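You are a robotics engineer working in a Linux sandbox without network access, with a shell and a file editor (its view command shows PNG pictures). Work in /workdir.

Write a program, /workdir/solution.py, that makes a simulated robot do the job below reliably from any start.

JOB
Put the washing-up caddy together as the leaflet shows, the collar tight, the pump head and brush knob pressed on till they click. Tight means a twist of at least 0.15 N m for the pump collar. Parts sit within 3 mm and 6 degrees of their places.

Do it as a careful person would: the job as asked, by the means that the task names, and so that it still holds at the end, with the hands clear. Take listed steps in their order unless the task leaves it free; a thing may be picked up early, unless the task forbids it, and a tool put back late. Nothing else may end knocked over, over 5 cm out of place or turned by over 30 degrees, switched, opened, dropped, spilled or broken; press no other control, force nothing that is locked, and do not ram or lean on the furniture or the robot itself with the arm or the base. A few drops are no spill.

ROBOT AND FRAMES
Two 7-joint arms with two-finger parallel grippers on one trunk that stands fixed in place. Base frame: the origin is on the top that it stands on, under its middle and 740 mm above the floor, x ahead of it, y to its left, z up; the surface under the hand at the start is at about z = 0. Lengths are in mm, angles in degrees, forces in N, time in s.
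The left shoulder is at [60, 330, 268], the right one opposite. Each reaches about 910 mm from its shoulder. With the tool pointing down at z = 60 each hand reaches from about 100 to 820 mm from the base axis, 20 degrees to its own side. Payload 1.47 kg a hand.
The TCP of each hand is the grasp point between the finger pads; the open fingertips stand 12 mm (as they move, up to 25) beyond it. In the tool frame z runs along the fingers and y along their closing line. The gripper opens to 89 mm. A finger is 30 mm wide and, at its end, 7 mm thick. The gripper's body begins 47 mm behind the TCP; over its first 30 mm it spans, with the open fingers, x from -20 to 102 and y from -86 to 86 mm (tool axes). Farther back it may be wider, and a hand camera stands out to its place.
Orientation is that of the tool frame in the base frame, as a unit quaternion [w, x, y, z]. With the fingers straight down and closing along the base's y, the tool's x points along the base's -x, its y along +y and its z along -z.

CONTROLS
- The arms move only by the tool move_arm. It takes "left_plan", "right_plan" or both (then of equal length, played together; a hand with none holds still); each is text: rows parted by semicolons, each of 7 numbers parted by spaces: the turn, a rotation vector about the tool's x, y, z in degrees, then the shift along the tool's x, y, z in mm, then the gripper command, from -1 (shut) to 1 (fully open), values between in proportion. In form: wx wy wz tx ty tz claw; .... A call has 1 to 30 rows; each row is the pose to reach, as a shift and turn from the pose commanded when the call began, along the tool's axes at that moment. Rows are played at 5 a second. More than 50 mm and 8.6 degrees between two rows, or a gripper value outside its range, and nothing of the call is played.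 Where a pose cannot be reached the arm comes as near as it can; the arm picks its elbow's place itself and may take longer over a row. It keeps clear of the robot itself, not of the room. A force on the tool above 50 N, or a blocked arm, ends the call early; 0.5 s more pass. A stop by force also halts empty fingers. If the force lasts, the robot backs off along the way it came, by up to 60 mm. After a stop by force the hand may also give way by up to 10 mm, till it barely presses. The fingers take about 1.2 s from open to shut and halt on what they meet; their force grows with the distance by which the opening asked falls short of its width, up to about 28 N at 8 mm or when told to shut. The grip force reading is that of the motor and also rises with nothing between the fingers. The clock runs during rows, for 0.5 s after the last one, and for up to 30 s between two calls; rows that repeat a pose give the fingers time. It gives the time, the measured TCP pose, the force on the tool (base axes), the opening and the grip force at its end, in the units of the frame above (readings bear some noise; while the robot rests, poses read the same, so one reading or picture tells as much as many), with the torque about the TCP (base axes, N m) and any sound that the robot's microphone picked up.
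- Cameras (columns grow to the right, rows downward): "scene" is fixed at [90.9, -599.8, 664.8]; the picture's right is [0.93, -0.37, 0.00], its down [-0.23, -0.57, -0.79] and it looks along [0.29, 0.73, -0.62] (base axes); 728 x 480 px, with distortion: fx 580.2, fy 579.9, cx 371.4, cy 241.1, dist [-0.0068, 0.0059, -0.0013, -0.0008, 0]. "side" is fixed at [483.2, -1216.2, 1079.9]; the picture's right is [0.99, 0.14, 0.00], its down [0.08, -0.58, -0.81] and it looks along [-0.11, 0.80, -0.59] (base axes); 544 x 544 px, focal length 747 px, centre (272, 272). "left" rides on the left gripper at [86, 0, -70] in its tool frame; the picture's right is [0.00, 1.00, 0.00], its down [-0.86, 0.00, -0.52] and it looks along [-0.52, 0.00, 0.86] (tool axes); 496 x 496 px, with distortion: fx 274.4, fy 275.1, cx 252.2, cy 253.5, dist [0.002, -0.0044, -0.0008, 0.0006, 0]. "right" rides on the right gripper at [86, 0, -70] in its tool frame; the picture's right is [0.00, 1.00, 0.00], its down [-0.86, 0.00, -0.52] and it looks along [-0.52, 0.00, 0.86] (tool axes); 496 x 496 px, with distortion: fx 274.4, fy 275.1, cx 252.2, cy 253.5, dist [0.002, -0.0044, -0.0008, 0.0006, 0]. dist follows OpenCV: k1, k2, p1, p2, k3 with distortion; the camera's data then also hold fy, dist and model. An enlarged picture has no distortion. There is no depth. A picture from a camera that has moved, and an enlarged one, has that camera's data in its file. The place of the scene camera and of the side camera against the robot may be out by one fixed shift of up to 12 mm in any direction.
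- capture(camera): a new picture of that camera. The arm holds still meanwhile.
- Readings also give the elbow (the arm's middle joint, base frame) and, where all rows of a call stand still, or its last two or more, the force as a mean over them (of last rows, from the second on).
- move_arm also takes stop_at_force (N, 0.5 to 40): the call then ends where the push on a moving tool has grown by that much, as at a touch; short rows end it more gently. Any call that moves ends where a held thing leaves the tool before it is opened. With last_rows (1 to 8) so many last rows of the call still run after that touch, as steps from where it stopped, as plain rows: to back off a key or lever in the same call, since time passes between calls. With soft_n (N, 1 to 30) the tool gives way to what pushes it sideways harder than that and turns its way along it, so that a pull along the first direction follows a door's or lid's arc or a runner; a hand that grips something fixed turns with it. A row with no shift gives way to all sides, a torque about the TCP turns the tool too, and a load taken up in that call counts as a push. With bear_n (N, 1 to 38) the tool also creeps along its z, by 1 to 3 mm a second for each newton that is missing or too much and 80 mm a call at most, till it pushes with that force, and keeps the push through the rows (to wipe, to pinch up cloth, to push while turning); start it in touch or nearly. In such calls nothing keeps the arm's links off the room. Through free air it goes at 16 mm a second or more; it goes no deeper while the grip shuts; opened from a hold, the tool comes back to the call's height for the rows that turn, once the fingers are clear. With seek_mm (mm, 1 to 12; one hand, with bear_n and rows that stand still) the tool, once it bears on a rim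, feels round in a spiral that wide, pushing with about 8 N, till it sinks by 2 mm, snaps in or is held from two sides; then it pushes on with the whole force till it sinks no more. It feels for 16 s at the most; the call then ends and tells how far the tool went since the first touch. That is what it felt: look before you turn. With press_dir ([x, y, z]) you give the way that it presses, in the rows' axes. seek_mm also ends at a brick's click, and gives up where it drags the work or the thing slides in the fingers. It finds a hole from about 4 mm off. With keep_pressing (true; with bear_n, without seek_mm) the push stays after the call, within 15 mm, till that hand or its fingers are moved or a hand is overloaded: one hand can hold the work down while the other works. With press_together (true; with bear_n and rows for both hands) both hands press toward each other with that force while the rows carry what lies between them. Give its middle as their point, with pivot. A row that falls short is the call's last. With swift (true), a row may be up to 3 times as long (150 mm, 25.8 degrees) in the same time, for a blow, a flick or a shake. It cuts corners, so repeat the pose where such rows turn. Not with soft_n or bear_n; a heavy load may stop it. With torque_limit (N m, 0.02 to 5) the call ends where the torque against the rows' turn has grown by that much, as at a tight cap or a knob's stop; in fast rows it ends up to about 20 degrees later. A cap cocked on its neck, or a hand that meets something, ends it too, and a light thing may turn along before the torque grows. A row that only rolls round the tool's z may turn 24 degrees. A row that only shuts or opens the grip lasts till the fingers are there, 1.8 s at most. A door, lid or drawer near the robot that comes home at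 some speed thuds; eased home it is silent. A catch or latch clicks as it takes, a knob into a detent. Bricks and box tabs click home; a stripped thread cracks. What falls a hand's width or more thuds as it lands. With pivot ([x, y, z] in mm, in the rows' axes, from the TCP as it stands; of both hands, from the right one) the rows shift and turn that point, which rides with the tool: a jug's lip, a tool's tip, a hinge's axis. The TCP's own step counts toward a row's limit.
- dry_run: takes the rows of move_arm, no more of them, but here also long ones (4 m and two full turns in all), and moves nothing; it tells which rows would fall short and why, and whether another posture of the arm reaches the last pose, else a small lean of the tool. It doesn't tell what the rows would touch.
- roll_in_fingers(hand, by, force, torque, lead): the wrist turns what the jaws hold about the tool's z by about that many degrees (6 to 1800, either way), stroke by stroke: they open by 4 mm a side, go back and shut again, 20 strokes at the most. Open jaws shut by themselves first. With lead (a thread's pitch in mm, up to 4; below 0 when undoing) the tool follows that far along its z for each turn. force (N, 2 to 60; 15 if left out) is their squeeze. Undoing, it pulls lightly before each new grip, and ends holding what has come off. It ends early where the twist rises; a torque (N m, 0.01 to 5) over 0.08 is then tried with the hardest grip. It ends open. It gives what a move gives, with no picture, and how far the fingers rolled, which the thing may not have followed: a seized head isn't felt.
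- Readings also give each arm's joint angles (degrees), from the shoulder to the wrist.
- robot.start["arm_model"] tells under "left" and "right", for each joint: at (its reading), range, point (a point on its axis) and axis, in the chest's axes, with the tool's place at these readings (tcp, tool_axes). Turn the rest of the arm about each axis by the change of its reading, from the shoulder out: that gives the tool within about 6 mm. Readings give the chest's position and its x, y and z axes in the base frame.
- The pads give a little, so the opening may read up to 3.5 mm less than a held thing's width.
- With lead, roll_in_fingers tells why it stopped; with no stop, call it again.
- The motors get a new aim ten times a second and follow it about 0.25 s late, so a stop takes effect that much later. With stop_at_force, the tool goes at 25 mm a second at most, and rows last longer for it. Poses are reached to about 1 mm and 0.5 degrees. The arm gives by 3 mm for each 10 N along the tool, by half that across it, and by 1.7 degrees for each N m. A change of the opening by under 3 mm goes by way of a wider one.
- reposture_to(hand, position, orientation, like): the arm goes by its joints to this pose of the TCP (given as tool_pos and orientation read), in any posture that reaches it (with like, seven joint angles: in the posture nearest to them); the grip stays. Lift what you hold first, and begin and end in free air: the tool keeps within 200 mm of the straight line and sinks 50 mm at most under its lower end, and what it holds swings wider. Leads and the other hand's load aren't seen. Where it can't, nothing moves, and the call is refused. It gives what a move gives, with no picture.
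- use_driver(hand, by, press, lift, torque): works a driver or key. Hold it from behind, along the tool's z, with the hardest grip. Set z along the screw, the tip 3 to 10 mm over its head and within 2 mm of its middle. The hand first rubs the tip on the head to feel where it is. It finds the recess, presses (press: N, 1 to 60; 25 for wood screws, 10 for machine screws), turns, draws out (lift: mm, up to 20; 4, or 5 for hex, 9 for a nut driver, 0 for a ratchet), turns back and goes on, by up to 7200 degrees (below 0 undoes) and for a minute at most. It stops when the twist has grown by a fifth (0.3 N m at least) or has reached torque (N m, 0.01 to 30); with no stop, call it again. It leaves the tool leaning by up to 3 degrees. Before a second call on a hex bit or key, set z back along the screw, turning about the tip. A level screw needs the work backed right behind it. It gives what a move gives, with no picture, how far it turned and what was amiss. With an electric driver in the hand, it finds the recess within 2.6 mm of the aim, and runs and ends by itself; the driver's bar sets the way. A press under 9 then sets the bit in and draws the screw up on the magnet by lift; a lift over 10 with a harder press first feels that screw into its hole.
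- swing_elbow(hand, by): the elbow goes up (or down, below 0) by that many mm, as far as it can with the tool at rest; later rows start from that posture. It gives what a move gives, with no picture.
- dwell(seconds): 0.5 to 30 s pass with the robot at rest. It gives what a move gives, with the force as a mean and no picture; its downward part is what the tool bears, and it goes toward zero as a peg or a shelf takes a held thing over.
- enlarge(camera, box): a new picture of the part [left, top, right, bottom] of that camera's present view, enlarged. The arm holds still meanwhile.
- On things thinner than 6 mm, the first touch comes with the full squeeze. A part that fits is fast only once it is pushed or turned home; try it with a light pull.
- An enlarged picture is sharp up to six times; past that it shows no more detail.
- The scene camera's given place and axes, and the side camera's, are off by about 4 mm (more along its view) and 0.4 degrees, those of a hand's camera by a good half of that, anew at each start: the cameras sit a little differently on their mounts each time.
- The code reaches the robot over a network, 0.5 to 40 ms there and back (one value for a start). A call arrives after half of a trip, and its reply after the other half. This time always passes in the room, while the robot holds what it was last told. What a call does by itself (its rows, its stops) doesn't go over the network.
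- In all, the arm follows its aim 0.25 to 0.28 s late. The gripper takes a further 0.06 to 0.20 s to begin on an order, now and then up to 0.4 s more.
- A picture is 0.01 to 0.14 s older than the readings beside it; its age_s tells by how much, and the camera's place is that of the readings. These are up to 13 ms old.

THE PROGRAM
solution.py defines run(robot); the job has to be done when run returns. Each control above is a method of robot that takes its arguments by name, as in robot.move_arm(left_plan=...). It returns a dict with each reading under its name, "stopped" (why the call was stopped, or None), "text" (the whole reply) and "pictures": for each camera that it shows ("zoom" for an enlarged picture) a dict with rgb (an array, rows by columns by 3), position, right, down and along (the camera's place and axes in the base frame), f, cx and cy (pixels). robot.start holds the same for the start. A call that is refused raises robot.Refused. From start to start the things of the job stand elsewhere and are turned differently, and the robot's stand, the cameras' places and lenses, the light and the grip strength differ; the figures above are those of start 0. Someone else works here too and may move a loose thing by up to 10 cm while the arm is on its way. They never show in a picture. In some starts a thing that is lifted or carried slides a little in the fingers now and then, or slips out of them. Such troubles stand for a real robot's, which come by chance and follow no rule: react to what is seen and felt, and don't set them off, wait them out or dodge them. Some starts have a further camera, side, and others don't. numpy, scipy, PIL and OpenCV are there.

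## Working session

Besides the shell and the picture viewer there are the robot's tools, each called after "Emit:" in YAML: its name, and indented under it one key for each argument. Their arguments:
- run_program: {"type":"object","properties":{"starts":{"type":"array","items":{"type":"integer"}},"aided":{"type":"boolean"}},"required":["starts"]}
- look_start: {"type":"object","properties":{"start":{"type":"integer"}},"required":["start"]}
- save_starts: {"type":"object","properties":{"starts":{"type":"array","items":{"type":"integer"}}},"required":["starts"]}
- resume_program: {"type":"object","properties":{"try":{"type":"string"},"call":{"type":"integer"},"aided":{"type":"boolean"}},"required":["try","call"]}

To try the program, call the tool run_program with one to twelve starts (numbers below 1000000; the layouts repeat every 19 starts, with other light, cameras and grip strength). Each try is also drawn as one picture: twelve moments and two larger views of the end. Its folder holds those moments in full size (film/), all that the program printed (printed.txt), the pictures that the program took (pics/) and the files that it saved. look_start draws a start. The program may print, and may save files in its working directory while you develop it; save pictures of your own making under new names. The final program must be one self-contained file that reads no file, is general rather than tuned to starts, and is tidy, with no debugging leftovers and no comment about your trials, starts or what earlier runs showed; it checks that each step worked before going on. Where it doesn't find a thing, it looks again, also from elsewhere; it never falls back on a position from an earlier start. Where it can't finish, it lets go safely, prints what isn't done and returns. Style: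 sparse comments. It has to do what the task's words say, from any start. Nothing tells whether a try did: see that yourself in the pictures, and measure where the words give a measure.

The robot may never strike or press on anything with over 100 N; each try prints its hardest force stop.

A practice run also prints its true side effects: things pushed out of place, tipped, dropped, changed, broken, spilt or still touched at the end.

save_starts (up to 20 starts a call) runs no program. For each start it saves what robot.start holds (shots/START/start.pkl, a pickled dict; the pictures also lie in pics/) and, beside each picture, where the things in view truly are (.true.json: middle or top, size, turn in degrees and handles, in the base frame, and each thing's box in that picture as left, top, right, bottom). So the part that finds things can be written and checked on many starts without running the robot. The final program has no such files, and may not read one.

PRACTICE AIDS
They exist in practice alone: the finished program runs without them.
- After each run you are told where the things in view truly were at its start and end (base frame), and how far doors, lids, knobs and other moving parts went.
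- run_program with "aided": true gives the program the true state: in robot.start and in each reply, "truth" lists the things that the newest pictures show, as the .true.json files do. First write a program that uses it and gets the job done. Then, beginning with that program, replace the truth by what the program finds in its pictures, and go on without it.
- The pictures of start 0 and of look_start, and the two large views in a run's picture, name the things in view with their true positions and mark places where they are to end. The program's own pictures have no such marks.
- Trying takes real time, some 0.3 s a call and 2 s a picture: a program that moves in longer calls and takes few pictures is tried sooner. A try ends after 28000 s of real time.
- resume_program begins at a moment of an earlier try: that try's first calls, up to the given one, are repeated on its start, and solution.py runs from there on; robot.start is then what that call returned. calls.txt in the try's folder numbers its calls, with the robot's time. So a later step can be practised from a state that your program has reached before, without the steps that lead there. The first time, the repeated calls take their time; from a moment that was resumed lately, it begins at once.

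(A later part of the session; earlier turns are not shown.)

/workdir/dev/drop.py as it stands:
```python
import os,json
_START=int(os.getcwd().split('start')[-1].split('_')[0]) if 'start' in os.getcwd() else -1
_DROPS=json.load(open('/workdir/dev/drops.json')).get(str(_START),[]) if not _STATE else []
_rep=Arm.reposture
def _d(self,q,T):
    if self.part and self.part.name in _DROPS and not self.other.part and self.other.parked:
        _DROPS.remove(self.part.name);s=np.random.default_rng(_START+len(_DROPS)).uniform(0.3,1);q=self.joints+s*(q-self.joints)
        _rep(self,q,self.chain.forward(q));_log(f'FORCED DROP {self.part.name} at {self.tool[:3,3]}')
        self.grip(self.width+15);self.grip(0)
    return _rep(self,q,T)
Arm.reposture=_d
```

View /workdir/v/m.png

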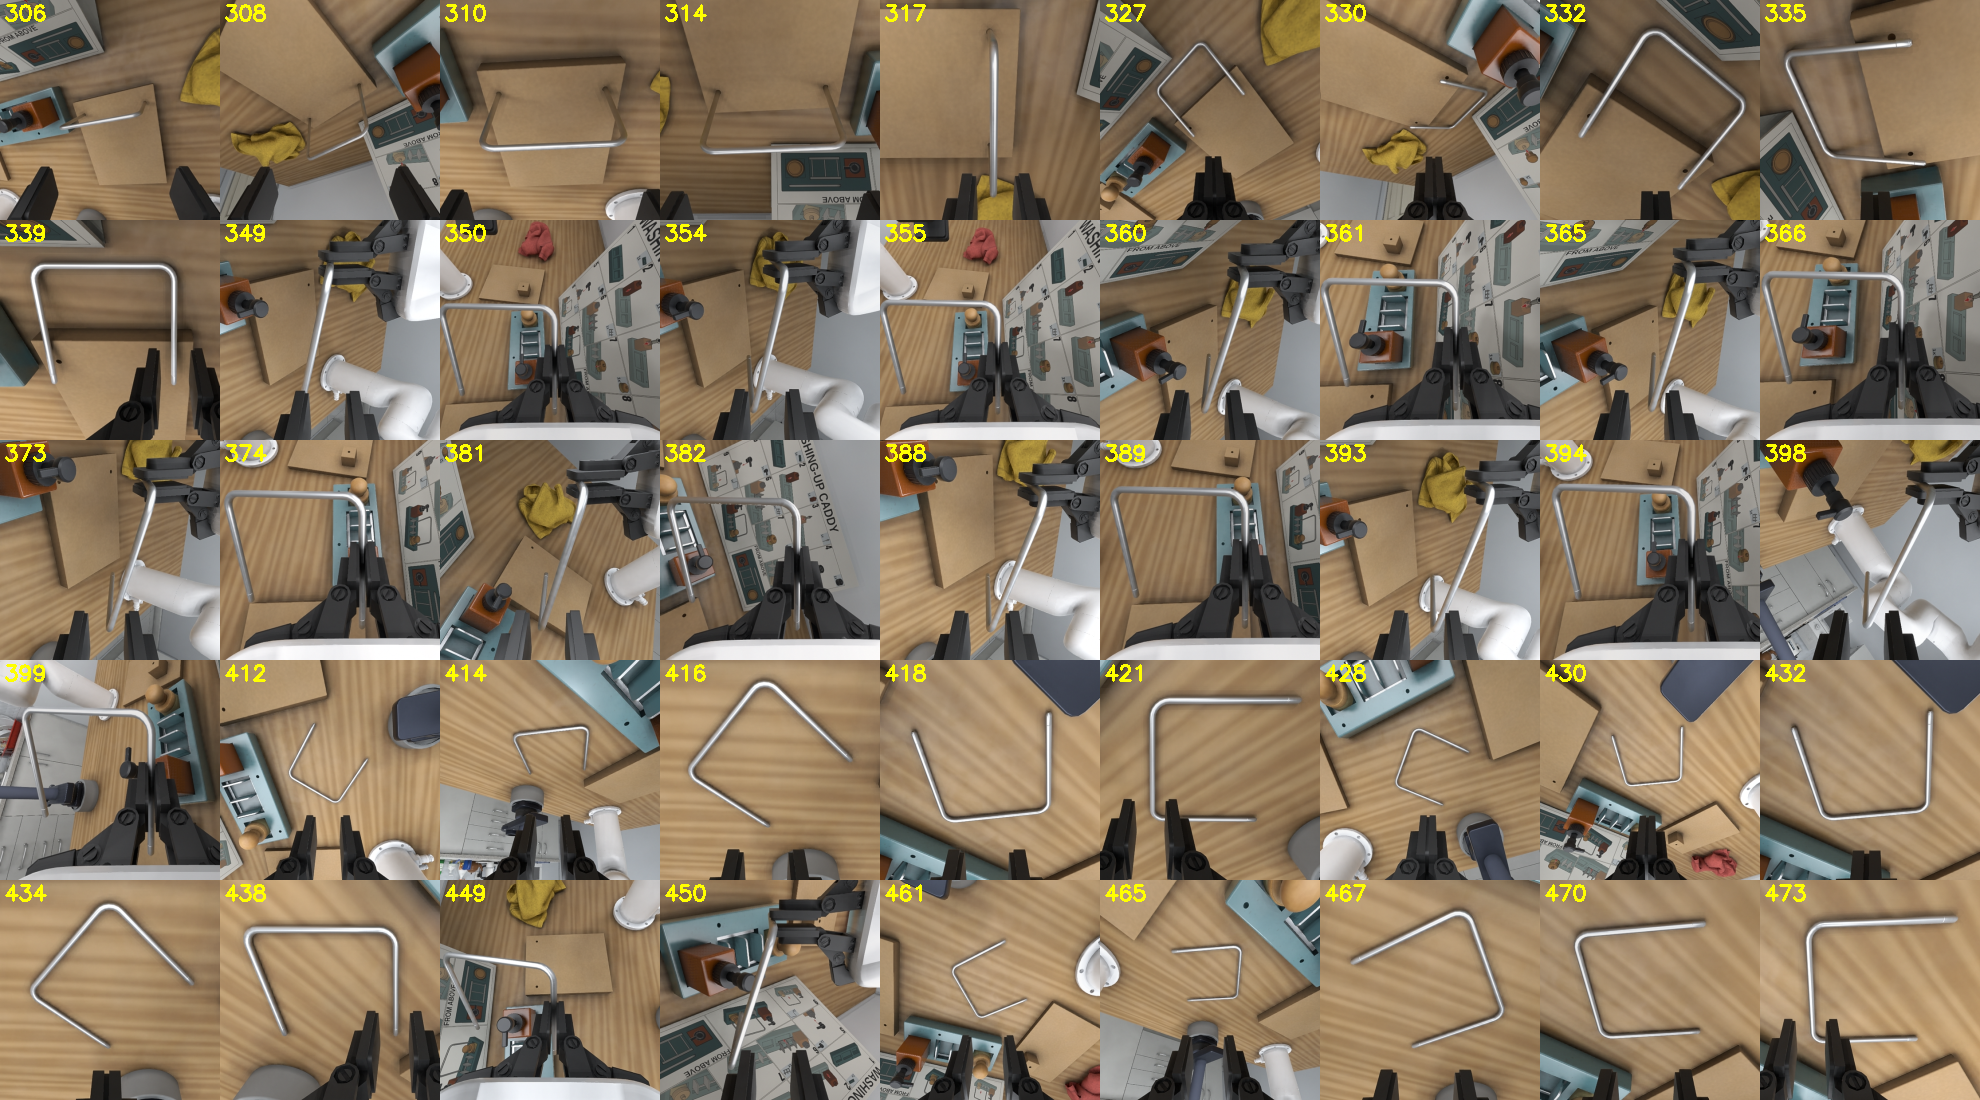

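View /workdir/runs/052_start139/film.png

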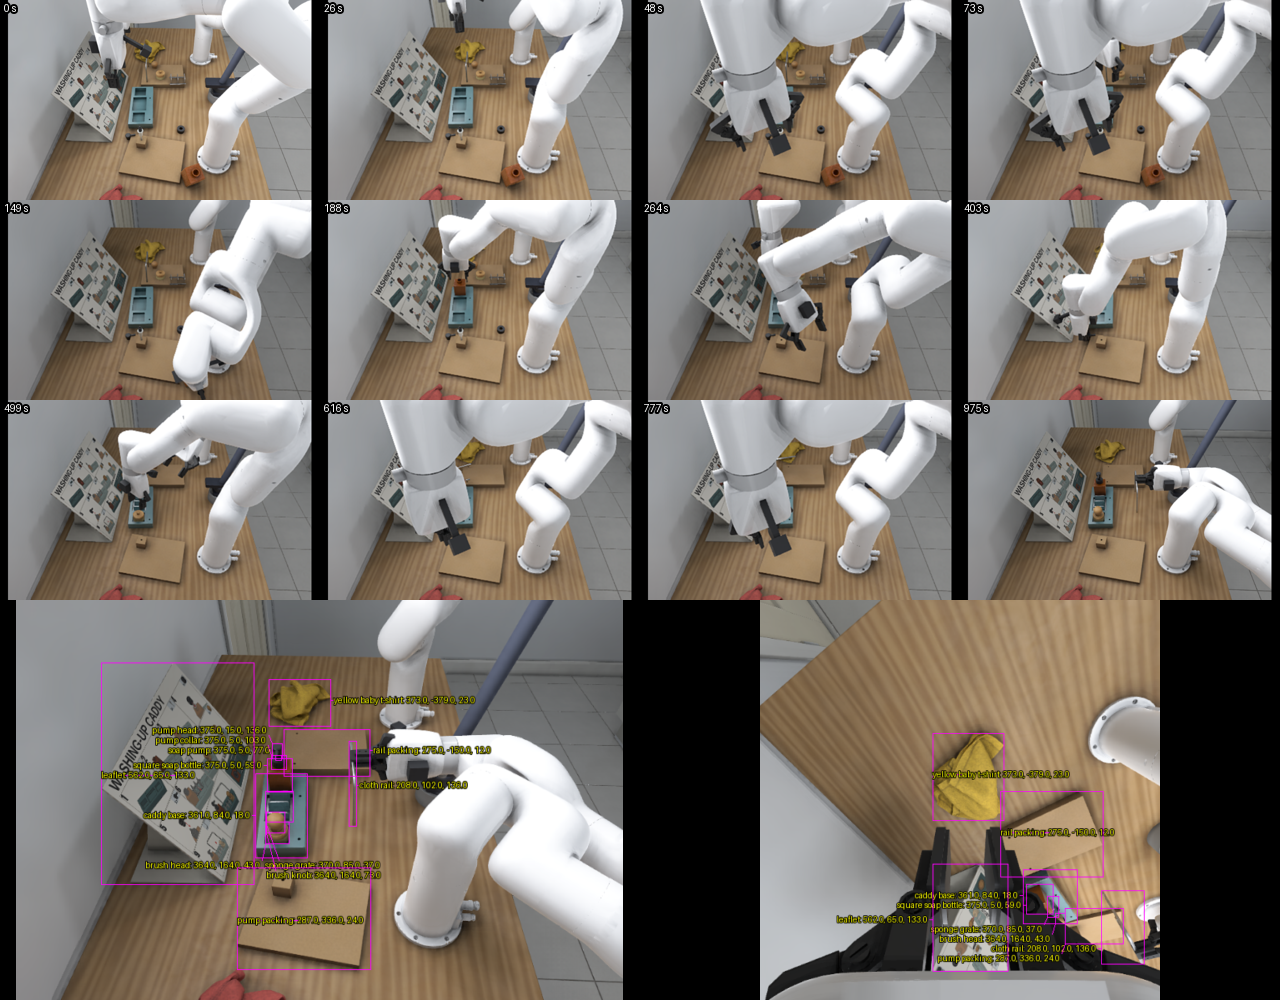

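```bash
cd /workdir; wc -l src/* solution.py; cat src/80_job*
```

```text
   125 src/10_geom.py
    85 src/20_kin.py
   132 src/25_solid.py
    99 src/30_mesh.py
   150 src/40_things.py
   262 src/50_vision.py
   226 src/55_scene.py
   314 src/60_arm.py
   264 src/65_plan.py
   180 src/70_rig.py
   395 src/80_job.py
  2215 solution.py
  4447 total


# ---------------------------------------------------------------- the job

TIGHT = 0.25
PECKS = np.vstack([np.zeros((2, 3)), rot(Z, np.arange(6) * 137) @ X * np.linspace(0.7, 1.5, 6)[:, None]])


class Job(Rig):
    def planner(self, part):
        return Planner(self, part, self.scene.seat(part) @ part.twins)

    @staticmethod
    def come_near(reach):
        """Brings a hand to the start of its straight way in."""
        arm = reach.arm
        arm.other.park()
        if not arm.part:
            arm.grip(reach.opening)
        if not arm.travel(reach.posture, reach.before):
            arm.shun(reach.posture)
            raise Trouble(f'the {arm.hand} arm finds no way to its work')

    def close_on(self, reach, T):
        """Brings the open fingers round the part, which is at T, and shuts them."""
        arm, tool = reach.arm, T @ reach.grasp.tool
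        try:
            arm.go(backed(tool, 32), 12)
            arm.feel_to(tool, 4)
        except Trouble:
            arm.shun(reach.posture)
            raise
        arm.grip(0)
        if abs(arm.width - reach.grasp.width) > min(4, reach.grasp.width / 3 + 0.5):
            arm.grip(reach.opening)
            raise Trouble('the fingers did not close on the part')

    def take(self, part, reach, leeway=5):
        """Takes hold of a part that lies still, after a last look at it within that distance."""
        arm, planned = reach.arm, part.pose
        self.come_near(reach)
        view = arm.picture(part.middle, 2 * part.mesh.radius + 30)
        offsets = lattice(steps(leeway, 1.25), steps(leeway, 1.25), [0])
        score, T = track(part, planned, [view], self.scene.others(part), offsets, 1.25,
                         about(part.middle, rot(Z, steps(6, 3))), RESTING)
        note('take', part, score, T, views=[view])
        part.sure = False
        if score < SEEN:
            raise Trouble(f'the {part.name} is not where it was')
        part.pose = part.nearest_twin(T, planned)
        off, turned = gap(part.pose @ reach.grasp.tool, planned @ reach.grasp.tool)
        if off > 3 + min(self.setbacks, 3) or turned > 5:
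            part.sure = True
            raise Trouble(f'the {part.name} lies differently')
        self.close_on(reach, part.pose)

    def pick(self, part):
        planner = self.planner(part)
        reach = planner.first()
        if not reach:
            return self.sweep(part, *planner.sweep())
        note('pick', part, reach.grasp.cost, reach.before, reach=reach)
        self.take(part, reach)
        arm = reach.arm
        arm.hold(part, reach.grasp)
        arm.go(way_out(arm.load(), shifted(arm.aim, 40 * Z), planner.things + planner.cloths), 6)

    def sweep(self, part, reach, run):
        """Pushes a part that the fingers cannot get round to where there is more room."""
        if not reach:
            part.sure = False
            raise Trouble(f'there is no way to grasp the {part.name}')
        note('sweep', part, heading(run), reach.before, reach=reach)
        self.take(part, reach)
        reach.arm.move(shifted(reach.arm.aim, run), 3, stop_at_force=5)
        reach.arm.go(backed(reach.arm.aim, STANDOFF), 10)

    def measure_grasp(self, arm, views):
        """Finds how the part sits in the fingers now."""
        part, tool, others = arm.part, arm.tool, self.scene.others()
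        expected, pads = tool @ arm.grasp, apply(tool, (tip_reach(arm.width) - 8) * Z)
        stiffness = FREE.copy()
        stiffness[3:, 3:] += 400 * part.flat * (np.eye(3) - np.outer(tool[:3, 1], tool[:3, 1]))
        spins = steps(20 * (part.period == 360), 5)
        for slide, step, swings, rolls in ((3, 1.0, steps(6, 3), [0]),
                                           (16, 2.0, steps(42, 6), steps(20 * (not part.flat), 10))):
            turns = about(pads, (rot(tool[:3, 1], swings)[:, None] @ rot(tool[:3, 2], rolls)).reshape(-1, 3, 3))
            if step < 2:
                turns = (turns[:, None] @ expected @ turn(Z, spins) @ inv(expected)).reshape(-1, 4, 4)
            offsets = lattice(steps(slide, step), steps(2, step), steps(slide, step)) @ tool[:3, :3].T
            score, T = track(part, expected, views, others, offsets, step, turns, stiffness)
            if score > PLAIN:
                break
        note('in hand', part, score, T, views=views, was=expected)
        if score > SEEN:
            arm.grasp = inv(tool) @ part.nearest_twin(T, expected)
        return score > SEEN

    def hand_over(self, giver):
        part, taker = giver.part, giver.other
        taker.park()
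        posture, reach = self.planner(part).meeting(giver, giver.held)
        if not reach or not giver.travel(posture):
            return False
        note('hand over', part, reach.grasp.cost, reach.before, reach=reach)
        planned = giver.grasp
        self.come_near(reach)
        middle = apply(giver.tool @ planned, part.mesh.middle)
        if not self.measure_grasp(giver, [arm.picture(middle, 2 * part.mesh.radius + 40) for arm in self.arms]):
            return False
        off, turned = gap(planned @ reach.grasp.tool, giver.grasp @ reach.grasp.tool)
        if off > 3 or turned > 4:
            raise Trouble(f'the {part.name} has shifted in the fingers')
        self.close_on(reach, giver.tool @ giver.grasp)
        giver.let_go(min(giver.held_width + 14, 89))
        taker.hold(part, reach.grasp)
        giver.go(backed(giver.aim, 60), 8)
        return True

    def put_down(self, arm):
        """Lays what the hand holds on a free spot of the table."""
        part = arm.part
        taken = self.scene.solids() + self.scene.cloths + STAND + arm.column + arm.other.column
        spots = lattice(np.arange(180, 500, 30), steps(480, 30), [0])
        room = drum(1, 1, 100).at(pose(spots)).clearance(taken, part.mesh.radius + 40)
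        spots = spots[np.argsort(0.05 * length(spots - [300, 200 * arm.side, 0]) - room)[:8]]
        depth = max(tip_reach(arm.width), apply(arm.grasp, part.mesh.vertices)[:, 2].max())
        tool = shifted(pose(R=DOWN), (depth + 5) * Z - DOWN @ apply(arm.grasp, part.mesh.middle) * [1, 1, 0])
        goals = pose(spots[:, None], rot(Z, np.arange(0, 360, 45))).reshape(-1, 4, 4) @ tool @ arm.grasp
        goals = goals[part.solids.at(goals).clearance(taken) > 8]
        reach = Planner(self, part, goals).placing(arm, arm.held)
        if not reach:
            raise Trouble(f'there is no room to put the {part.name} down')
        self.come_near(reach)
        arm.press(shifted(reach.grasp.tool, -12 * Z), 5, 4)
        arm.let_go(min(arm.held_width + 20, 89))
        arm.go(backed(arm.aim, STANDOFF), 10)

    def watch(self, arm, part, lift):
        """Pictures from both hands of a part that is that far over its seat, and of what is under it."""
        middle = apply(self.scene.seat(part), (part.entry + lift) / 2 * Z)
        size = max(2 * part.mesh.radius + 40, part.entry + lift + 50, 110 * (part.parent is self.scene.base))
        return [each.picture(middle + 0.3 * part.mesh.middle[2] * Z, size) for each in (arm, arm.other)]

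    def aim(self, arm):
        """Measures the part in the hand and what it goes into; gives the tool's pose with the part in its seat."""
        part, scene = arm.part, self.scene
        parent, views = part.parent, self.watch(arm, part, part.entry + HOVER)
        # Close up, a pocket shows little of where the base stands along its length.
        wide = [each.picture(parent.middle, 2 * parent.mesh.radius + 20) for each in self.arms if parent is scene.base]
        part.pose, part.sure = arm.tool @ arm.grasp, True
        score, T = track(parent, parent.pose, views + wide, scene.others(parent),
                         lattice(steps(4, 1), steps(4, 1), [0]), 1.0, stiffness=RESTING + np.diag([0, 0, 0, 0, 0, 60]))
        note('parent', parent, score, T, views=views + wide, was=parent.pose)
        part.sure = False
        jumped = parent is scene.base and gap(T, parent.pose)[0] > 3
        self.doubts = 0 if score > SEEN and not jumped else self.doubts + 1
        if self.doubts:
            if self.doubts % 2 or parent is scene.base:
                scene.base.sure = False
            else:
                self.verify(parent)
            raise Trouble(f'the {parent.name} is not where it was')
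        scene.put(parent, parent.nearest_twin(T, parent.pose))
        if self.measure_grasp(arm, views):
            return part.nearest_twin(scene.seat(part), arm.tool @ arm.grasp) @ inv(arm.grasp)
        return None

    @staticmethod
    def insert(arm, tool):
        """Lowers the held part into its seat and pushes it home. Tells whether it went in."""
        part = arm.part

        def short():
            return arm.tool[2, 3] - tool[2, 3]

        arm.feel_to(shifted(tool, (part.entry + 5) * Z), 4)
        for count, spot in enumerate(shifted(tool, PECKS)):
            if count:
                arm.move(shifted(spot, (short() + (1 if part.clicks else 3)) * Z), 2)
            arm.press(shifted(spot, -4 * Z), 2, 4)
            note('lowered', part, short(), arm.tool, was=tool)
            stuck = not part.fast if part.clicks else 1 < short() < part.snug - 2
            if stuck and part.push:
                arm.push(short(), part.push)
                note('pushed', part, short(), arm.tool, was=tool)
            if part.fast or short() < part.snug / 2:
                return True
        return False

    def oversee(self, arm, tool):
        """Brings the free hand's camera to where it sees the held part over its seat."""
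        part, helper, seat = arm.part, arm.other, self.scene.seat(arm.part)
        points = np.vstack([outer_points(part, shifted(seat, lift * Z)) for lift in (part.entry, part.entry + HOVER)])
        points = points[points[:, 2] < seat[2, 3] + part.entry + HOVER + 25]
        work = (tool, backed(tool, STANDOFF), shifted(arm.tool, 60 * Z))
        spare = joined(arm.body(arm.chain.follow(arm.joints, T)) for T in work).grown(8)
        # A thin plate is measured badly from square on, and from straight across the other camera.
        eye, thin = apply(arm.tool, CAMERA[:3, 3]), arm.held_width < 4
        poor = thin * [heading(seat[:3, 3] - eye), *heading(seat[:3, 0]) + np.arange(0, 360, 90)]
        helper.grip(89)
        if not self.look(helper, points, [part.parent], [eye], elevation=33, spare=spare, poor=poor):
            helper.park()

    def place(self, arm, reach):
        part, tool = arm.part, reach.grasp.tool
        self.come_near(reach)
        for attempt in range(3):
            arm.feel_to(shifted(tool, (part.entry + HOVER) * Z), 6)
            if attempt == 0:
                self.oversee(arm, tool)
            planned, tool = tool, self.aim(arm)
            if tool is None:
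                self.withdraw(arm)
                return self.put_down(arm)
            if np.greater(gap(tool, planned), (4, 4)).any():
                return self.withdraw(arm)
            if self.insert(arm, tool):
                arm.let_go(reach.opening)
                arm.go(backed(arm.aim, STANDOFF), 8)
                self.verify(part, self.watch(arm, part, 0))
                return self.verify(part) if self.need(part) == self.pick else None
        self.withdraw(arm)
        self.put_down(arm)
        raise Trouble(f'the {part.name} does not go in')

    def verify(self, part, views=None):
        """Notes how a part lies in its seat."""
        part.fitted = part.sure = False
        size = 2 * part.mesh.radius + 40
        if not views:
            views = self.inspect(outer_points(part, part.pose), size, [part], elevation=40, distance=max(200, size))
        score, T = self.scene.on_seat(part, views)
        if SEEN < score < PLAIN:
            score, T = self.scene.settle(part, T, views)
        note('verify', part, score, T, views=views, was=self.scene.seat(part))
        if score < SEEN:
            raise Trouble(f'the {part.name} is not in its seat')
        self.scene.put(part, T)

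    def take_from_above(self, part):
        """Grips a seated part about its axis, to turn it."""
        upright = next(grasp for grasp in grasps(part) if grasp.tool[2, 2] < -0.999 and length(grasp.tool[:2, 3]) < 0.1
                       and grasp.tool[2, 3] - tip_reach(grasp.width) > 2.5)
        part.pose = pose(part.pose[:3, 3], rot(Z, heading(part.pose[:3, 0])))
        reaches = self.planner(part).picks(upright)
        if not reaches:
            raise Trouble(f'neither hand reaches the {part.name}')
        self.take(part, reaches[0])
        return reaches[0].arm

    def leave(self, arm, part):
        arm.grip(part.holds[0][0] + 20)
        arm.go(backed(arm.aim, STANDOFF), 10)
        self.verify(part)

    def tighten(self, collar):
        arm = self.take_from_above(collar)
        start = arm.tool[2, 3]
        for _ in range(3):
            reply = arm.call(None, 'roll_in_fingers', hand=arm.hand, by=720, force=15, torque=TIGHT, lead=3)
            note('rolled', collar, start - arm.tool[2, 3], arm.tool, text=reply['stopped'])
            if reply['stopped']:
                break
        collar.pose = shifted(collar.pose, (arm.tool[2, 3] - start) * Z)
        collar.fast = 'torque' in str(reply['stopped'])
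        self.leave(arm, collar)

    def press_home(self, part):
        """Turns a part that is on its stem the right way, and presses it down."""
        arm = self.take_from_above(part)
        _, over, _, askew = self.misfit(part)
        if abs(askew) > 2:
            change = about(part.pose[:3, 3], rot(Z, np.clip(-askew, -60, 60)))
            arm.move(change @ arm.aim, 6, torque_limit=0.3)
            note('turned', part, askew, arm.tool, text=str(self.reading['stopped']) + str(arm.read('torque')))
        if over > 1 or not part.fast:
            arm.push(over, 30)
            note('pushed', part, over, arm.tool)
        part.fast = True
        self.leave(arm, part)

    def straighten(self, part):
        """Stands a part upright that has tipped against the side of its seat."""
        reach = self.planner(part).direct()
        if not reach:
            raise Trouble(f'neither hand reaches the {part.name}')
        note('straighten', part, self.misfit(part)[0], reach.before, reach=reach)
        self.take(part, reach, leeway=1.25)
        part.pose = part.nearest_twin(self.scene.seat(part), part.pose)
        reach.arm.move(shifted(part.pose @ reach.grasp.tool, 0.7 * Z), 1, stop_at_force=4)
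        self.setbacks += 1
        self.leave(reach.arm, part)

    def withdraw(self, arm):
        obstacles = self.obstacles(arm)
        if arm.load().at(arm.tool).clearance(obstacles) < MARGIN:
            ways = (Z,) if arm.part else (-arm.tool[:3, 2], Z)
            arm.move(way_out(arm.load(), arm.tool, obstacles, ways), 8)

    def misfit(self, part):
        """How far a part is beside and over its place, how far it leans, and how far it is turned."""
        seat = self.scene.seat(part)
        T = part.nearest_twin(part.pose, seat)
        off = inv(seat) @ T
        beside = length(apply(off, part.mesh.middle * Z)[:2])
        return beside, off[2, 3] + part.thread, angle(off[:3, 2], Z), heading(off[:3, 0])

    def carry(self, arm):
        reach = arm.firm and self.planner(arm.part).placing(arm, arm.held)
        if reach:
            self.place(arm, reach)
        elif not self.hand_over(arm):
            self.withdraw(arm.other)
            self.put_down(arm)

    def need(self, part):
        """The step that a part needs next if no hand holds it."""
        beside, over, lean, askew = self.misfit(part)
        on = beside < 7 and lean < 6 and over < 2.4 + part.thread + part.clicks * part.entry
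        if on and part.thread and not (part.fast and over < 2.4):
            return self.tighten
        if on and part.clicks and not (part.fast and over < 1.8 and abs(askew) < 4):
            return self.press_home
        if on and part.wobbly and beside > 2 + 0.2 * self.setbacks:
            return self.straighten
        return self.scene.fit if on and abs(askew) < 5 else self.pick

    def advance(self):
        """Does the next thing that brings the first unfitted part toward its seat."""
        scene = self.scene
        part = next(part for part in scene.parts if not part.fitted)
        holder = next((arm for arm in self.arms if arm.part), None)
        held = holder and holder.part
        missing = [thing for thing in (scene.base, *scene.parts) if not thing.sure and thing is not held]
        if missing:
            self.locate(missing[0])
        elif part is held:
            self.carry(holder)
        elif held and self.need(part) != scene.fit:
            self.put_down(holder)
        else:
            self.need(part)(part)

    def persist(self, action, done, tries):
        self.setbacks = 0
        for _ in range(tries):
            if done():
                return True
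            try:
                action()
            except (Trouble, self.robot.Refused) as trouble:
                print(f'Trying again: {trouble}')
                self.setbacks += 1
                self.recover()
        return done()

    def recover(self):
        for arm in sorted(2 * self.arms, key=lambda arm: arm.part is not None):
            try:
                self.withdraw(arm)
            except (Trouble, self.robot.Refused) as trouble:
                print(f'While drawing back: {trouble}')

    def fit(self, part):
        return self.persist(self.advance, lambda: part.fitted, 24)

    def assemble(self):
        """Fits the parts in their order, and sees at the end that those pressed on have stayed on."""
        parts = self.scene.parts
        if self.persist(self.take_stock, lambda: parts[-1].sure, 3) and all(map(self.fit, parts)):
            for part in parts:
                if part.clicks:
                    self.persist(lambda: self.verify(part), lambda: False, 1)
                    self.fit(part)

    def finish(self):
        self.recover()
        for thing in self.scene.things:
            thing.sure = thing.pose is not None and all(arm.part is not thing for arm in self.arms)
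        for arm in self.arms:
            self.persist(lambda: self.put_down(arm), lambda: not arm.part, 2)
        for arm in self.arms:
            self.persist(arm.park, lambda: arm.parked, 2)


def run(robot):
    job = Job(robot)
    try:
        job.assemble()
    except Exception as reason:
        print(f'Stopping: {reason!r}')
    job.finish()
    missing = [part.name for part in job.scene.parts if not part.fitted]
    print(f'Not done: {", ".join(missing)}' if missing else 'The caddy is put together.')
```

```bash
cd /workdir; cat src/60_arm*; ls runs 2>/dev/null | tail -15; ls
```

```text
# ---------------------------------------------------------------- arms

MARGIN = 14.0
JOINT_EFFORT = np.array([1, 1, 1, 1, 0.7, 0.7, 0.4])
JOINT_REACH = np.radians([650, 650, 450, 550, 300, 300, 140])
Grasp = collections.namedtuple('Grasp', 'tool width cost firm')


class Trouble(Exception):
    """A step that did not work; the part is looked for and taken up anew."""


class Arm:
    def __init__(self, rig, hand):
        self.rig, self.hand = rig, hand
        start = rig.reading
        self.chain = Chain(start['arm_model'][hand], pose(start['chest position'], np.transpose(start['chest axes'])))
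        self.links = link_solids(self.chain)
        self.column = (drum(64, 0, 14) + drum(50, 0, 300)).at(pose(self.chain.shoulder * [1, 1, 0]))
        self.side = np.sign(self.chain.shoulder[1])
        self.aim, self.asked = self.tool, self.width
        self.part = self.grasp = self.held_width = self.firm = self.table_colour = None
        self.lens = start['pictures'][hand]
        self.pixels = len(self.lens['rgb'])
        self.mount = self.offset = np.eye(4)
        self.refused = self.shunned = np.zeros((0, 7))
        self.trail = collections.deque(maxlen=14)
        postures = self.chain.postures(pose([320, 500 * self.side, 380], rot(Z, -60 * self.side) @ DOWN))
        self.home = postures[np.argmin(self.strain(postures))]

    def read(self, name):
        return np.array(self.rig.reading[f'{self.hand}_{name}'], float)

    @property
    def tool(self):
        return pose(self.read('tool_pos'), Rotation.from_quat(np.roll(self.read('orientation'), -1)).as_matrix())

    @property
    def joints(self):
        return self.read('joint angles')

    @property
    def width(self):
        return float(self.read('width'))

    @property
    def other(self):
        return next(arm for arm in self.rig.arms if arm is not self)

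    def load(self):
        """The hand with what it holds, in the tool frame."""
        return hand_solids(self.width) + (self.part.solids.at(self.grasp) if self.part else Solids())

    def body(self, q=None, load=None):
        links = self.chain.links(self.joints if q is None else q)
        hand = (self.load() if load is None else load).at(links[6] @ self.chain.tool)
        return hand + joined(solids.at(links[i]) for i, solids in self.links.items())

    def blinds(self):
        return self.body(load=Solids()) + hand_solids(self.width).at(self.tool) + self.column

    def clearance(self, q, obstacles, load=None):
        """How far the arm keeps from the obstacles; from itself, any gap counts as ample."""
        load = self.load() if load is None else load
        links = self.chain.links(q)
        tool = links[6] @ self.chain.tool
        end = load.at(tool) + self.links[4].at(links[4]) + self.links[5].at(links[5])
        own = np.min([end.at(inv(links[1])).clearance(self.links[1].grown(26), 1)]
                     + [load.at(inv(links[i]) @ tool).clearance(self.links[i], 1) for i in (3, 4)], 0)
        free = np.minimum(self.body(q, load).clearance(obstacles), end.clearance(self.column))
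        return np.where(own > 0, free, np.minimum(free, MARGIN - 1 + own / 2))

    def allowed(self, q):
        """Which postures are unlike those that the robot would not take."""
        return (np.abs(q[:, None] - self.refused).max(2) > 4).all(1)

    def shun(self, q):
        self.shunned = np.vstack([self.shunned, q])

    def strain(self, q):
        """How awkward postures are: near a joint's end, twisted, or with the elbow low."""
        elbow = apply(self.chain.links(q)[2], [self.chain.elbow])[..., 0, :]
        twist = np.abs(q[..., [0, 2, 4]])
        return (3 * np.maximum(25 - self.chain.margin(q), 0) + 0.2 * (565 - elbow[..., 2])
                + twist @ [0, 0.25, 0.1] + np.maximum(twist - [90, 55, 75], 0) @ [0.3, 0.5, 1.0])

    def effort(self, q):
        return length((q - self.joints) * JOINT_EFFORT)

    def bother(self, T):
        """A quick guess at how awkward a tool pose is."""
        outward = unit((T[:3, 3] - self.chain.shoulder) * [1, 1, 0])
        return (0.3 * max(angle(T[:3, 0], outward) - 105, 0) + 0.02 * angle(T[:3, 0], self.tool[:3, 0])
                + 0.1 * angle(T[:3, 2], outward - 2 * Z) + self.rig.whim())

    def posture(self, T, obstacles, load=None, margin=MARGIN, then=()):
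        """The easiest free posture for T, from which the tool can go straight on to other poses; and its cost."""
        x, y, _ = apply(T, -200 * Z)
        behind_trunk = x < 40 and self.side * y < 40
        if behind_trunk or load is not None and load.at(T).clearance(obstacles, margin) < margin:
            return None, np.inf
        postures = self.chain.postures(T)
        postures = postures[(self.chain.margin(postures) > 6) & self.allowed(postures)]
        if not len(postures):
            return None, np.inf
        cost = (self.strain(postures) + 0.25 * self.effort(postures) + 2 * self.rig.whim()
                + 100 * (np.abs(postures[:, None] - self.shunned).max(2) < 25).sum(1))
        order = np.argsort(cost)
        for some in (order[:4], order[4::4]):
            if len(some):
                good = self.clearance(postures[some], obstacles, load) >= margin
                for further in then:
                    if good.any():
                        q = self.chain.follow(postures[some], further)
                        good &= (self.chain.margin(q) > 5) & (np.abs(q - postures[some]).max(1) < 50)
                        good &= self.clearance(q, obstacles, Solids()) >= MARGIN
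                if good.any():
                    return postures[some[good][0]], cost[some[good][0]]
        return None, np.inf

    def stations(self, ends, obstacles, scatter):
        """Free postures that a way between two others might go through."""
        tools, random = self.chain.forward(ends), self.rig.random
        lifts = [[up * Z - back * T[:3, 2] for T in tools]
                 for up, back in ((25, 0), (50, 0), (85, 0), (130, 0), (200, 0), (300, 0), (0, 50), (60, 110))]
        tight = ends[self.clearance(ends, obstacles) < MARGIN + 1.5]
        if len(tight):
            lifts += [2 * [rot(Z, a) @ [35, 0, 25]] for a in range(0, 360, 45)]
        lifted = self.chain.follow(np.tile(ends, (len(lifts), 1)), shifted(tools, np.array(lifts)).reshape(-1, 4, 4))
        nudged = tight[:, None] + 14 * np.vstack([np.eye(7), -np.eye(7)])
        known = np.vstack([lifted, *nudged, self.home, *self.trail])
        blends = random.uniform(size=(60, 7))
        mixed = random.choice(known, 60) * blends + random.choice(known, 60) * (1 - blends)
        stations = np.vstack([known, mixed + random.normal(0, scatter, mixed.shape)])
        x, _, z = self.chain.forward(stations)[:, :3, 3].T
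        stations = stations[(self.chain.margin(stations) > 4) & (x > -150) & (z < 700)]
        return stations[self.clearance(stations, obstacles) >= MARGIN]

    def passable(self, a, b, obstacles, room_a, room_b):
        """Whether the straight line of the joints is free; near its ends, the room that is there will do."""
        travel = np.abs(b - a) @ JOINT_REACH
        share = np.linspace(0, 1, int(travel / 18) + 2)
        needed = np.minimum(np.minimum(room_a + 0.1 * travel * share, room_b + 0.1 * travel * (1 - share)), MARGIN)
        q = a + share[:, None] * (b - a)
        return self.allowed(q[1:]).all() and all((self.clearance(q[some], obstacles) >= needed[some]).all()
                                                 for some in (slice(len(q) // 16, None, len(q) // 8 + 1), slice(None)))

    def route(self, goal, obstacles):
        """Postures to go through, in straight lines of the joints, on a short free way to the goal."""
        ends = np.array([self.joints, goal])
        for scatter in (12, 25, 35, 45):
            nodes = np.vstack([ends, self.stations(ends, obstacles, scatter)])
            room = np.r_[self.clearance(ends, obstacles) - 1.5, np.full(len(nodes) - 2, MARGIN)]
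            cost, checked = length((nodes[:, None] - nodes) * JOINT_EFFORT) + 6, set()
            for _ in range(250):
                distance, before = dijkstra(cost, indices=1, return_predecessors=True)
                if distance[0] > 1e5:
                    break
                way = [0]
                while way[-1] != 1:
                    way.append(before[way[-1]])
                for i, j in set(zip(way, way[1:])) - checked:
                    if not self.passable(nodes[i], nodes[j], obstacles, room[i], room[j]):
                        cost[i, j] = cost[j, i] = 1e6
                        break
                    checked.add((i, j))
                else:
                    return nodes[way]
        return None

    def reposture(self, q, T, halvings=3):
        """Goes straight by the joints to q, which reaches T; what the robot refuses is tried in halves."""
        try:
            reply = self.call(T, 'reposture_to', hand=self.hand, position=T[:3, 3].tolist(), like=q.tolist(),
                              orientation=np.roll(Rotation.from_matrix(T[:3, :3]).as_quat(), 1).tolist())
        except self.rig.robot.Refused as refusal:
            note('refused', self.hand, q.round(), refusal)
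            if halvings and self.effort(q) > 15:
                half = (self.joints + q) / 2
                return all(self.reposture(*stop, halvings - 1) for stop in ((half, self.chain.forward(half)), (q, T)))
            self.refused = np.vstack([self.refused, q])
            return False
        if reply['stopped']:
            raise Trouble(f'the {self.hand} arm was stopped on its way: {reply["stopped"]}')
        self.trail.append(self.joints)
        return np.abs(self.joints - q).max() < 20

    def travel(self, goal, T=None):
        """Goes to a posture, ending exactly at T if that is given. Tells whether it got there."""
        for _ in range(3):
            way = self.route(goal, self.rig.obstacles(self))
            if way is None:
                break
            stops = [a + share * (b - a) for a, b in zip(way, way[1:])
                     for share in np.linspace(0, 1, int(np.max(np.abs(b - a) * JOINT_EFFORT) / 45) + 2)[1:]]
            for q in stops:
                if not self.reposture(q, T if q is stops[-1] and T is not None else self.chain.forward(q)):
                    break
            if self.stands_like(goal):
                return True
        return False

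    def stands_like(self, q):
        now, then = self.chain.links(self.joints), self.chain.links(q)
        return gap(now[3], then[3])[1] < 20 and np.less(gap(self.tool, then[6] @ self.chain.tool), (12, 4)).all()

    @property
    def parked(self):
        return self.effort(self.home) < 12

    def park(self):
        if not (self.parked or self.part or self.travel(self.home)):
            if not ((self.other.parked or self.other.travel(self.other.home)) and self.travel(self.home)):
                raise Trouble(f'the {self.hand} arm finds no way back')

    def call(self, goal, control, **arguments):
        """Calls a control and keeps track of the commanded pose, round which the tool lands with some scatter."""
        start = self.tool
        reply = self.rig.call(control, **arguments)
        tool = self.tool
        if "row's line" in str(reply['stopped']):
            run = (goal - self.aim)[:3, 3]
            self.aim = between(self.aim, goal, np.clip((tool - self.aim)[:3, 3] @ run / (run @ run + 1e-9), 0, 1))
        elif reply['stopped'] or goal is None:
            self.aim = tool
        elif length(self.read('force')) > 3.5:
            self.aim = goal
        else:
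            self.aim = tool if np.greater(gap(tool, goal), (5, 1.5)).any() else between(goal, tool, 0.08)
        if self.part and self.part.clicks and 'snap' in reply['text']:
            self.part.fast = True
        self.check_hold(between(start, tool, 0.5))
        self.other.check_hold(self.other.tool)
        return reply

    def check_hold(self, tool):
        if self.part and self.width < self.held_width / 2:
            part, self.part = self.part, None
            part.pose = tool @ self.grasp
            raise Trouble(f'the {part.name} slipped out of the fingers')

    def play(self, rows, **options):
        claw = np.clip(self.asked / 44.5 - 1, -1, 1)
        plan = '; '.join(' '.join(f'{x:.3f}' for x in (*row, claw)) for row in rows)
        goal = self.aim @ pose(rows[-1][3:], from_rotvec(rows[-1][:3]))
        return self.call(goal, 'move_arm', **{f'{self.hand}_plan': plan}, **options)

    def move(self, T, step=15.0, **options):
        """Goes straight to T in rows of that length."""
        change = inv(self.aim) @ T
        whole = np.concatenate([rotvec(change[:3, :3]), change[:3, 3]])
        count = int(max(length(whole[3:]) / step, length(whole[:3]) / min(step / 2, 8))) + 1
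        return self.play(np.linspace(0, whole, min(count, 30) + 1)[1:], **options)

    def go(self, T, step=15.0, **options):
        reply = self.move(T, step, **options)
        if gap(self.tool, T)[0] > 4 and not reply['stopped']:
            reply = self.move(T, 4, stop_at_force=6)
        if gap(self.tool, T)[0] > 6:
            raise Trouble(f'the {self.hand} hand stopped short: {reply["stopped"]}')

    def feel_to(self, T, step):
        """Goes to T where there is little room; nothing should be met on the way."""
        self.move(T, step, stop_at_force=5)
        if gap(self.aim, T)[0] > 2:
            raise Trouble(f'the {self.hand} hand met something on its way')

    def press(self, T, step, force):
        """Goes down to T or till the force is reached, and leaves no load on the tool."""
        if not self.move(T, step, stop_at_force=force)['stopped'] and self.tool[2, 3] - T[2, 3] > 1.5:
            self.move(shifted(T, (self.tool[2, 3] - T[2, 3] - 0.5) * Z), 3)

    def push(self, way, force):
        """Pushes down what has about that far to go."""
        self.press(shifted(self.aim, -(way + 0.6 * force) * Z), 2, force)

    def grip(self, opening):
        self.asked = opening
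        if abs(self.width - opening) > 1.2:
            self.play([np.zeros(6)])

    def hold(self, part, grasp):
        self.part, self.grasp, self.held_width, self.firm = part, inv(grasp.tool), self.width, grasp.firm
        part.fast = False

    @property
    def held(self):
        return Grasp(inv(self.grasp), self.held_width, 0, self.firm)

    def let_go(self, opening):
        """Open the fingers; gives the part that they held."""
        part, self.part = self.part, None
        part.pose = self.tool @ self.grasp
        self.grip(opening)
        return part

    def enlarge(self, low, high):
        reply = self.rig.call('enlarge', camera=self.hand, box=[int(round(x)) for x in (*low, *high)])
        return View(reply['pictures']['zoom'], self, self.blinds() + self.other.blinds() + STAND)

    def picture(self, centre, size):
        """A picture of a region of that size."""
        seen = apply(inv(self.tool @ CAMERA), centre)
        scale = self.lens['f'] / max(seen[2], 1)
        half = np.clip(size / 2 * scale, self.pixels / 12, self.pixels / 2)
        middle = np.clip(seen[:2] * scale + [self.lens['cx'], self.lens['cy']], half, self.pixels - half)
        return self.enlarge(middle - half, middle + half)

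    def panorama(self):
        """Two pictures that cover the view down to the fingers."""
        return [self.enlarge(self.pixels * np.array([left, 0]), self.pixels * np.array([left + 0.6, 0.6]))
                for left in (0, 0.4)]
048_start114
049_start114
050_start115
051_start130
051_start131
051_start132
051_start133
051_start134
051_start135
052_start136
052_start139
052_start140
052_start143
052_start147
052_start164
build.sh
buildd.sh
buildf.sh
dev
last.sh
mont.py
pics
runs
shots
solution.py
src
start0
until.sh
v
```

```bash
cd /workdir; cat runs/052_start139/printed.txt | tail -40; tail -40 runs/052_start139/calls.txt | cut -c1-260; ls runs/052_start139; cat build.sh buildd.sh buildf.sh; ls dev
```

```text
Trying again: the rail slipped out of the fingers
Trying again: the rail slipped out of the fingers
Trying again: the rail has shifted in the fingers
Trying again: the rail has shifted in the fingers
Trying again: the rail has shifted in the fingers
Trying again: the left hand met something on its way
Trying again: the rail has shifted in the fingers
Trying again: the rail has shifted in the fingers
Trying again: the rail has shifted in the fingers
Trying again: the rail has shifted in the fingers
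Trying again: the rail slipped out of the fingers
Trying again: the left arm finds no way to its work
Trying again: the left arm finds no way to its work
Trying again: the left arm finds no way to its work
Trying again: the left arm finds no way to its work
Trying again: the left arm finds no way to its work
Not done: rail
402 897.7 s reposture_to
403 899.6 s move_arm
404 901.1 s reposture_to
405 902.5 s reposture_to
406 902.5 s enlarge
407 902.6 s enlarge
408 904.7 s reposture_to
409 906.2 s reposture_to
410 908.3 s reposture_to
411 910.2 s reposture_to
412 912.3 s reposture_to
413 914.9 s move_arm
414 916.8 s move_arm
415 918.8 s move_arm
416 920.9 s reposture_to
417 922.8 s reposture_to
418 922.8 s enlarge
419 925.2 s reposture_to
420 927.4 s reposture_to
421 927.4 s enlarge
422 931.5 s reposture_to
423 931.5 s enlarge
424 933.5 s reposture_to
425 935.2 s reposture_to
426 935.3 s enlarge
427 953.1 s move_arm
428 954.5 s reposture_to
429 954.6 s enlarge
430 956.0 s move_arm
431 958.5 s move_arm
432 959.9 s move_arm
433 961.8 s move_arm
434 966.1 s reposture_to
435 967.4 s reposture_to
436 968.9 s reposture_to
437 970.3 s reposture_to
438 971.3 s reposture_to
439 972.6 s reposture_to
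440 973.7 s reposture_to
441 974.7 s reposture_to
calls.txt
film
film.png
pics
printed.txt
solution.py
#!/bin/sh
# build.sh [state.pkl]: debug build, optionally resuming from a saved state
cd /workdir && cat src/*.py dev/note.py > solution.py
[ -n "$1" ] && python -c "
import base64,zlib,sys
print('_STATE=pickle.loads(zlib.decompress(base64.b64decode(%r)))'%base64.b64encode(zlib.compress(open('$1','rb').read())).decode())" >> solution.py
python -c "import ast;ast.parse(open('solution.py').read())"
#!/bin/sh
cd /workdir && ./build.sh && cat dev/drop.py >> solution.py
#!/bin/sh
# final build: the sources without the debugging notes
cd /workdir && cat src/*.py | grep -v "^ *note(" | sed 's/ as refusal:/:/' > solution.py
python -c "import ast;ast.parse(open('solution.py').read())"
cal.py
cal107.pkl
drop.py
drops.json
e1.py
e2.py
e3.py
e4.py
e5.py
e6.py
e7.py
ends.py
ends.txt
env.py
final_a.py
final_b.py
final_c.py
fit0.py
lean.py
lean2.py
lib0.py
lib1.py
lib2.py
meas.py
mont.py
note.py
p1.py
p2.py
p3.py
p4.py
pm.py
s107.pkl
shape.py
src_0415
src_0730
src_a
src_b
st.py
sub.py
t10.py
t11.py
t12.py
t13.py
t14.py
t15.py
t16.py
t17.py
t18.py
t19.py
t2.py
t20.py
t21.py
t22.py
t23.py
t24.py
t25.py
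t26.py
t27.py
t28.py
t29.py
t3.py
t30.py
t31.py
t32.py
t33.py
t34.py
t35.py
t36.py
t37.py
t38.py
t39.py
t4.py
t40.py
t41.py
t42.py
t43.py
t44.py
t5.py
t50.py
t51.py
t52.py
t53.py
t54.py
t55.py
t56.py
t57.py
t58.py
t59.py
t6.py
t60.py
t61.py
t62.py
t63.py
t64.py
t65.py
t66.py
t7.py
t8.py
t9.py
t_kin.py
truths.py
```

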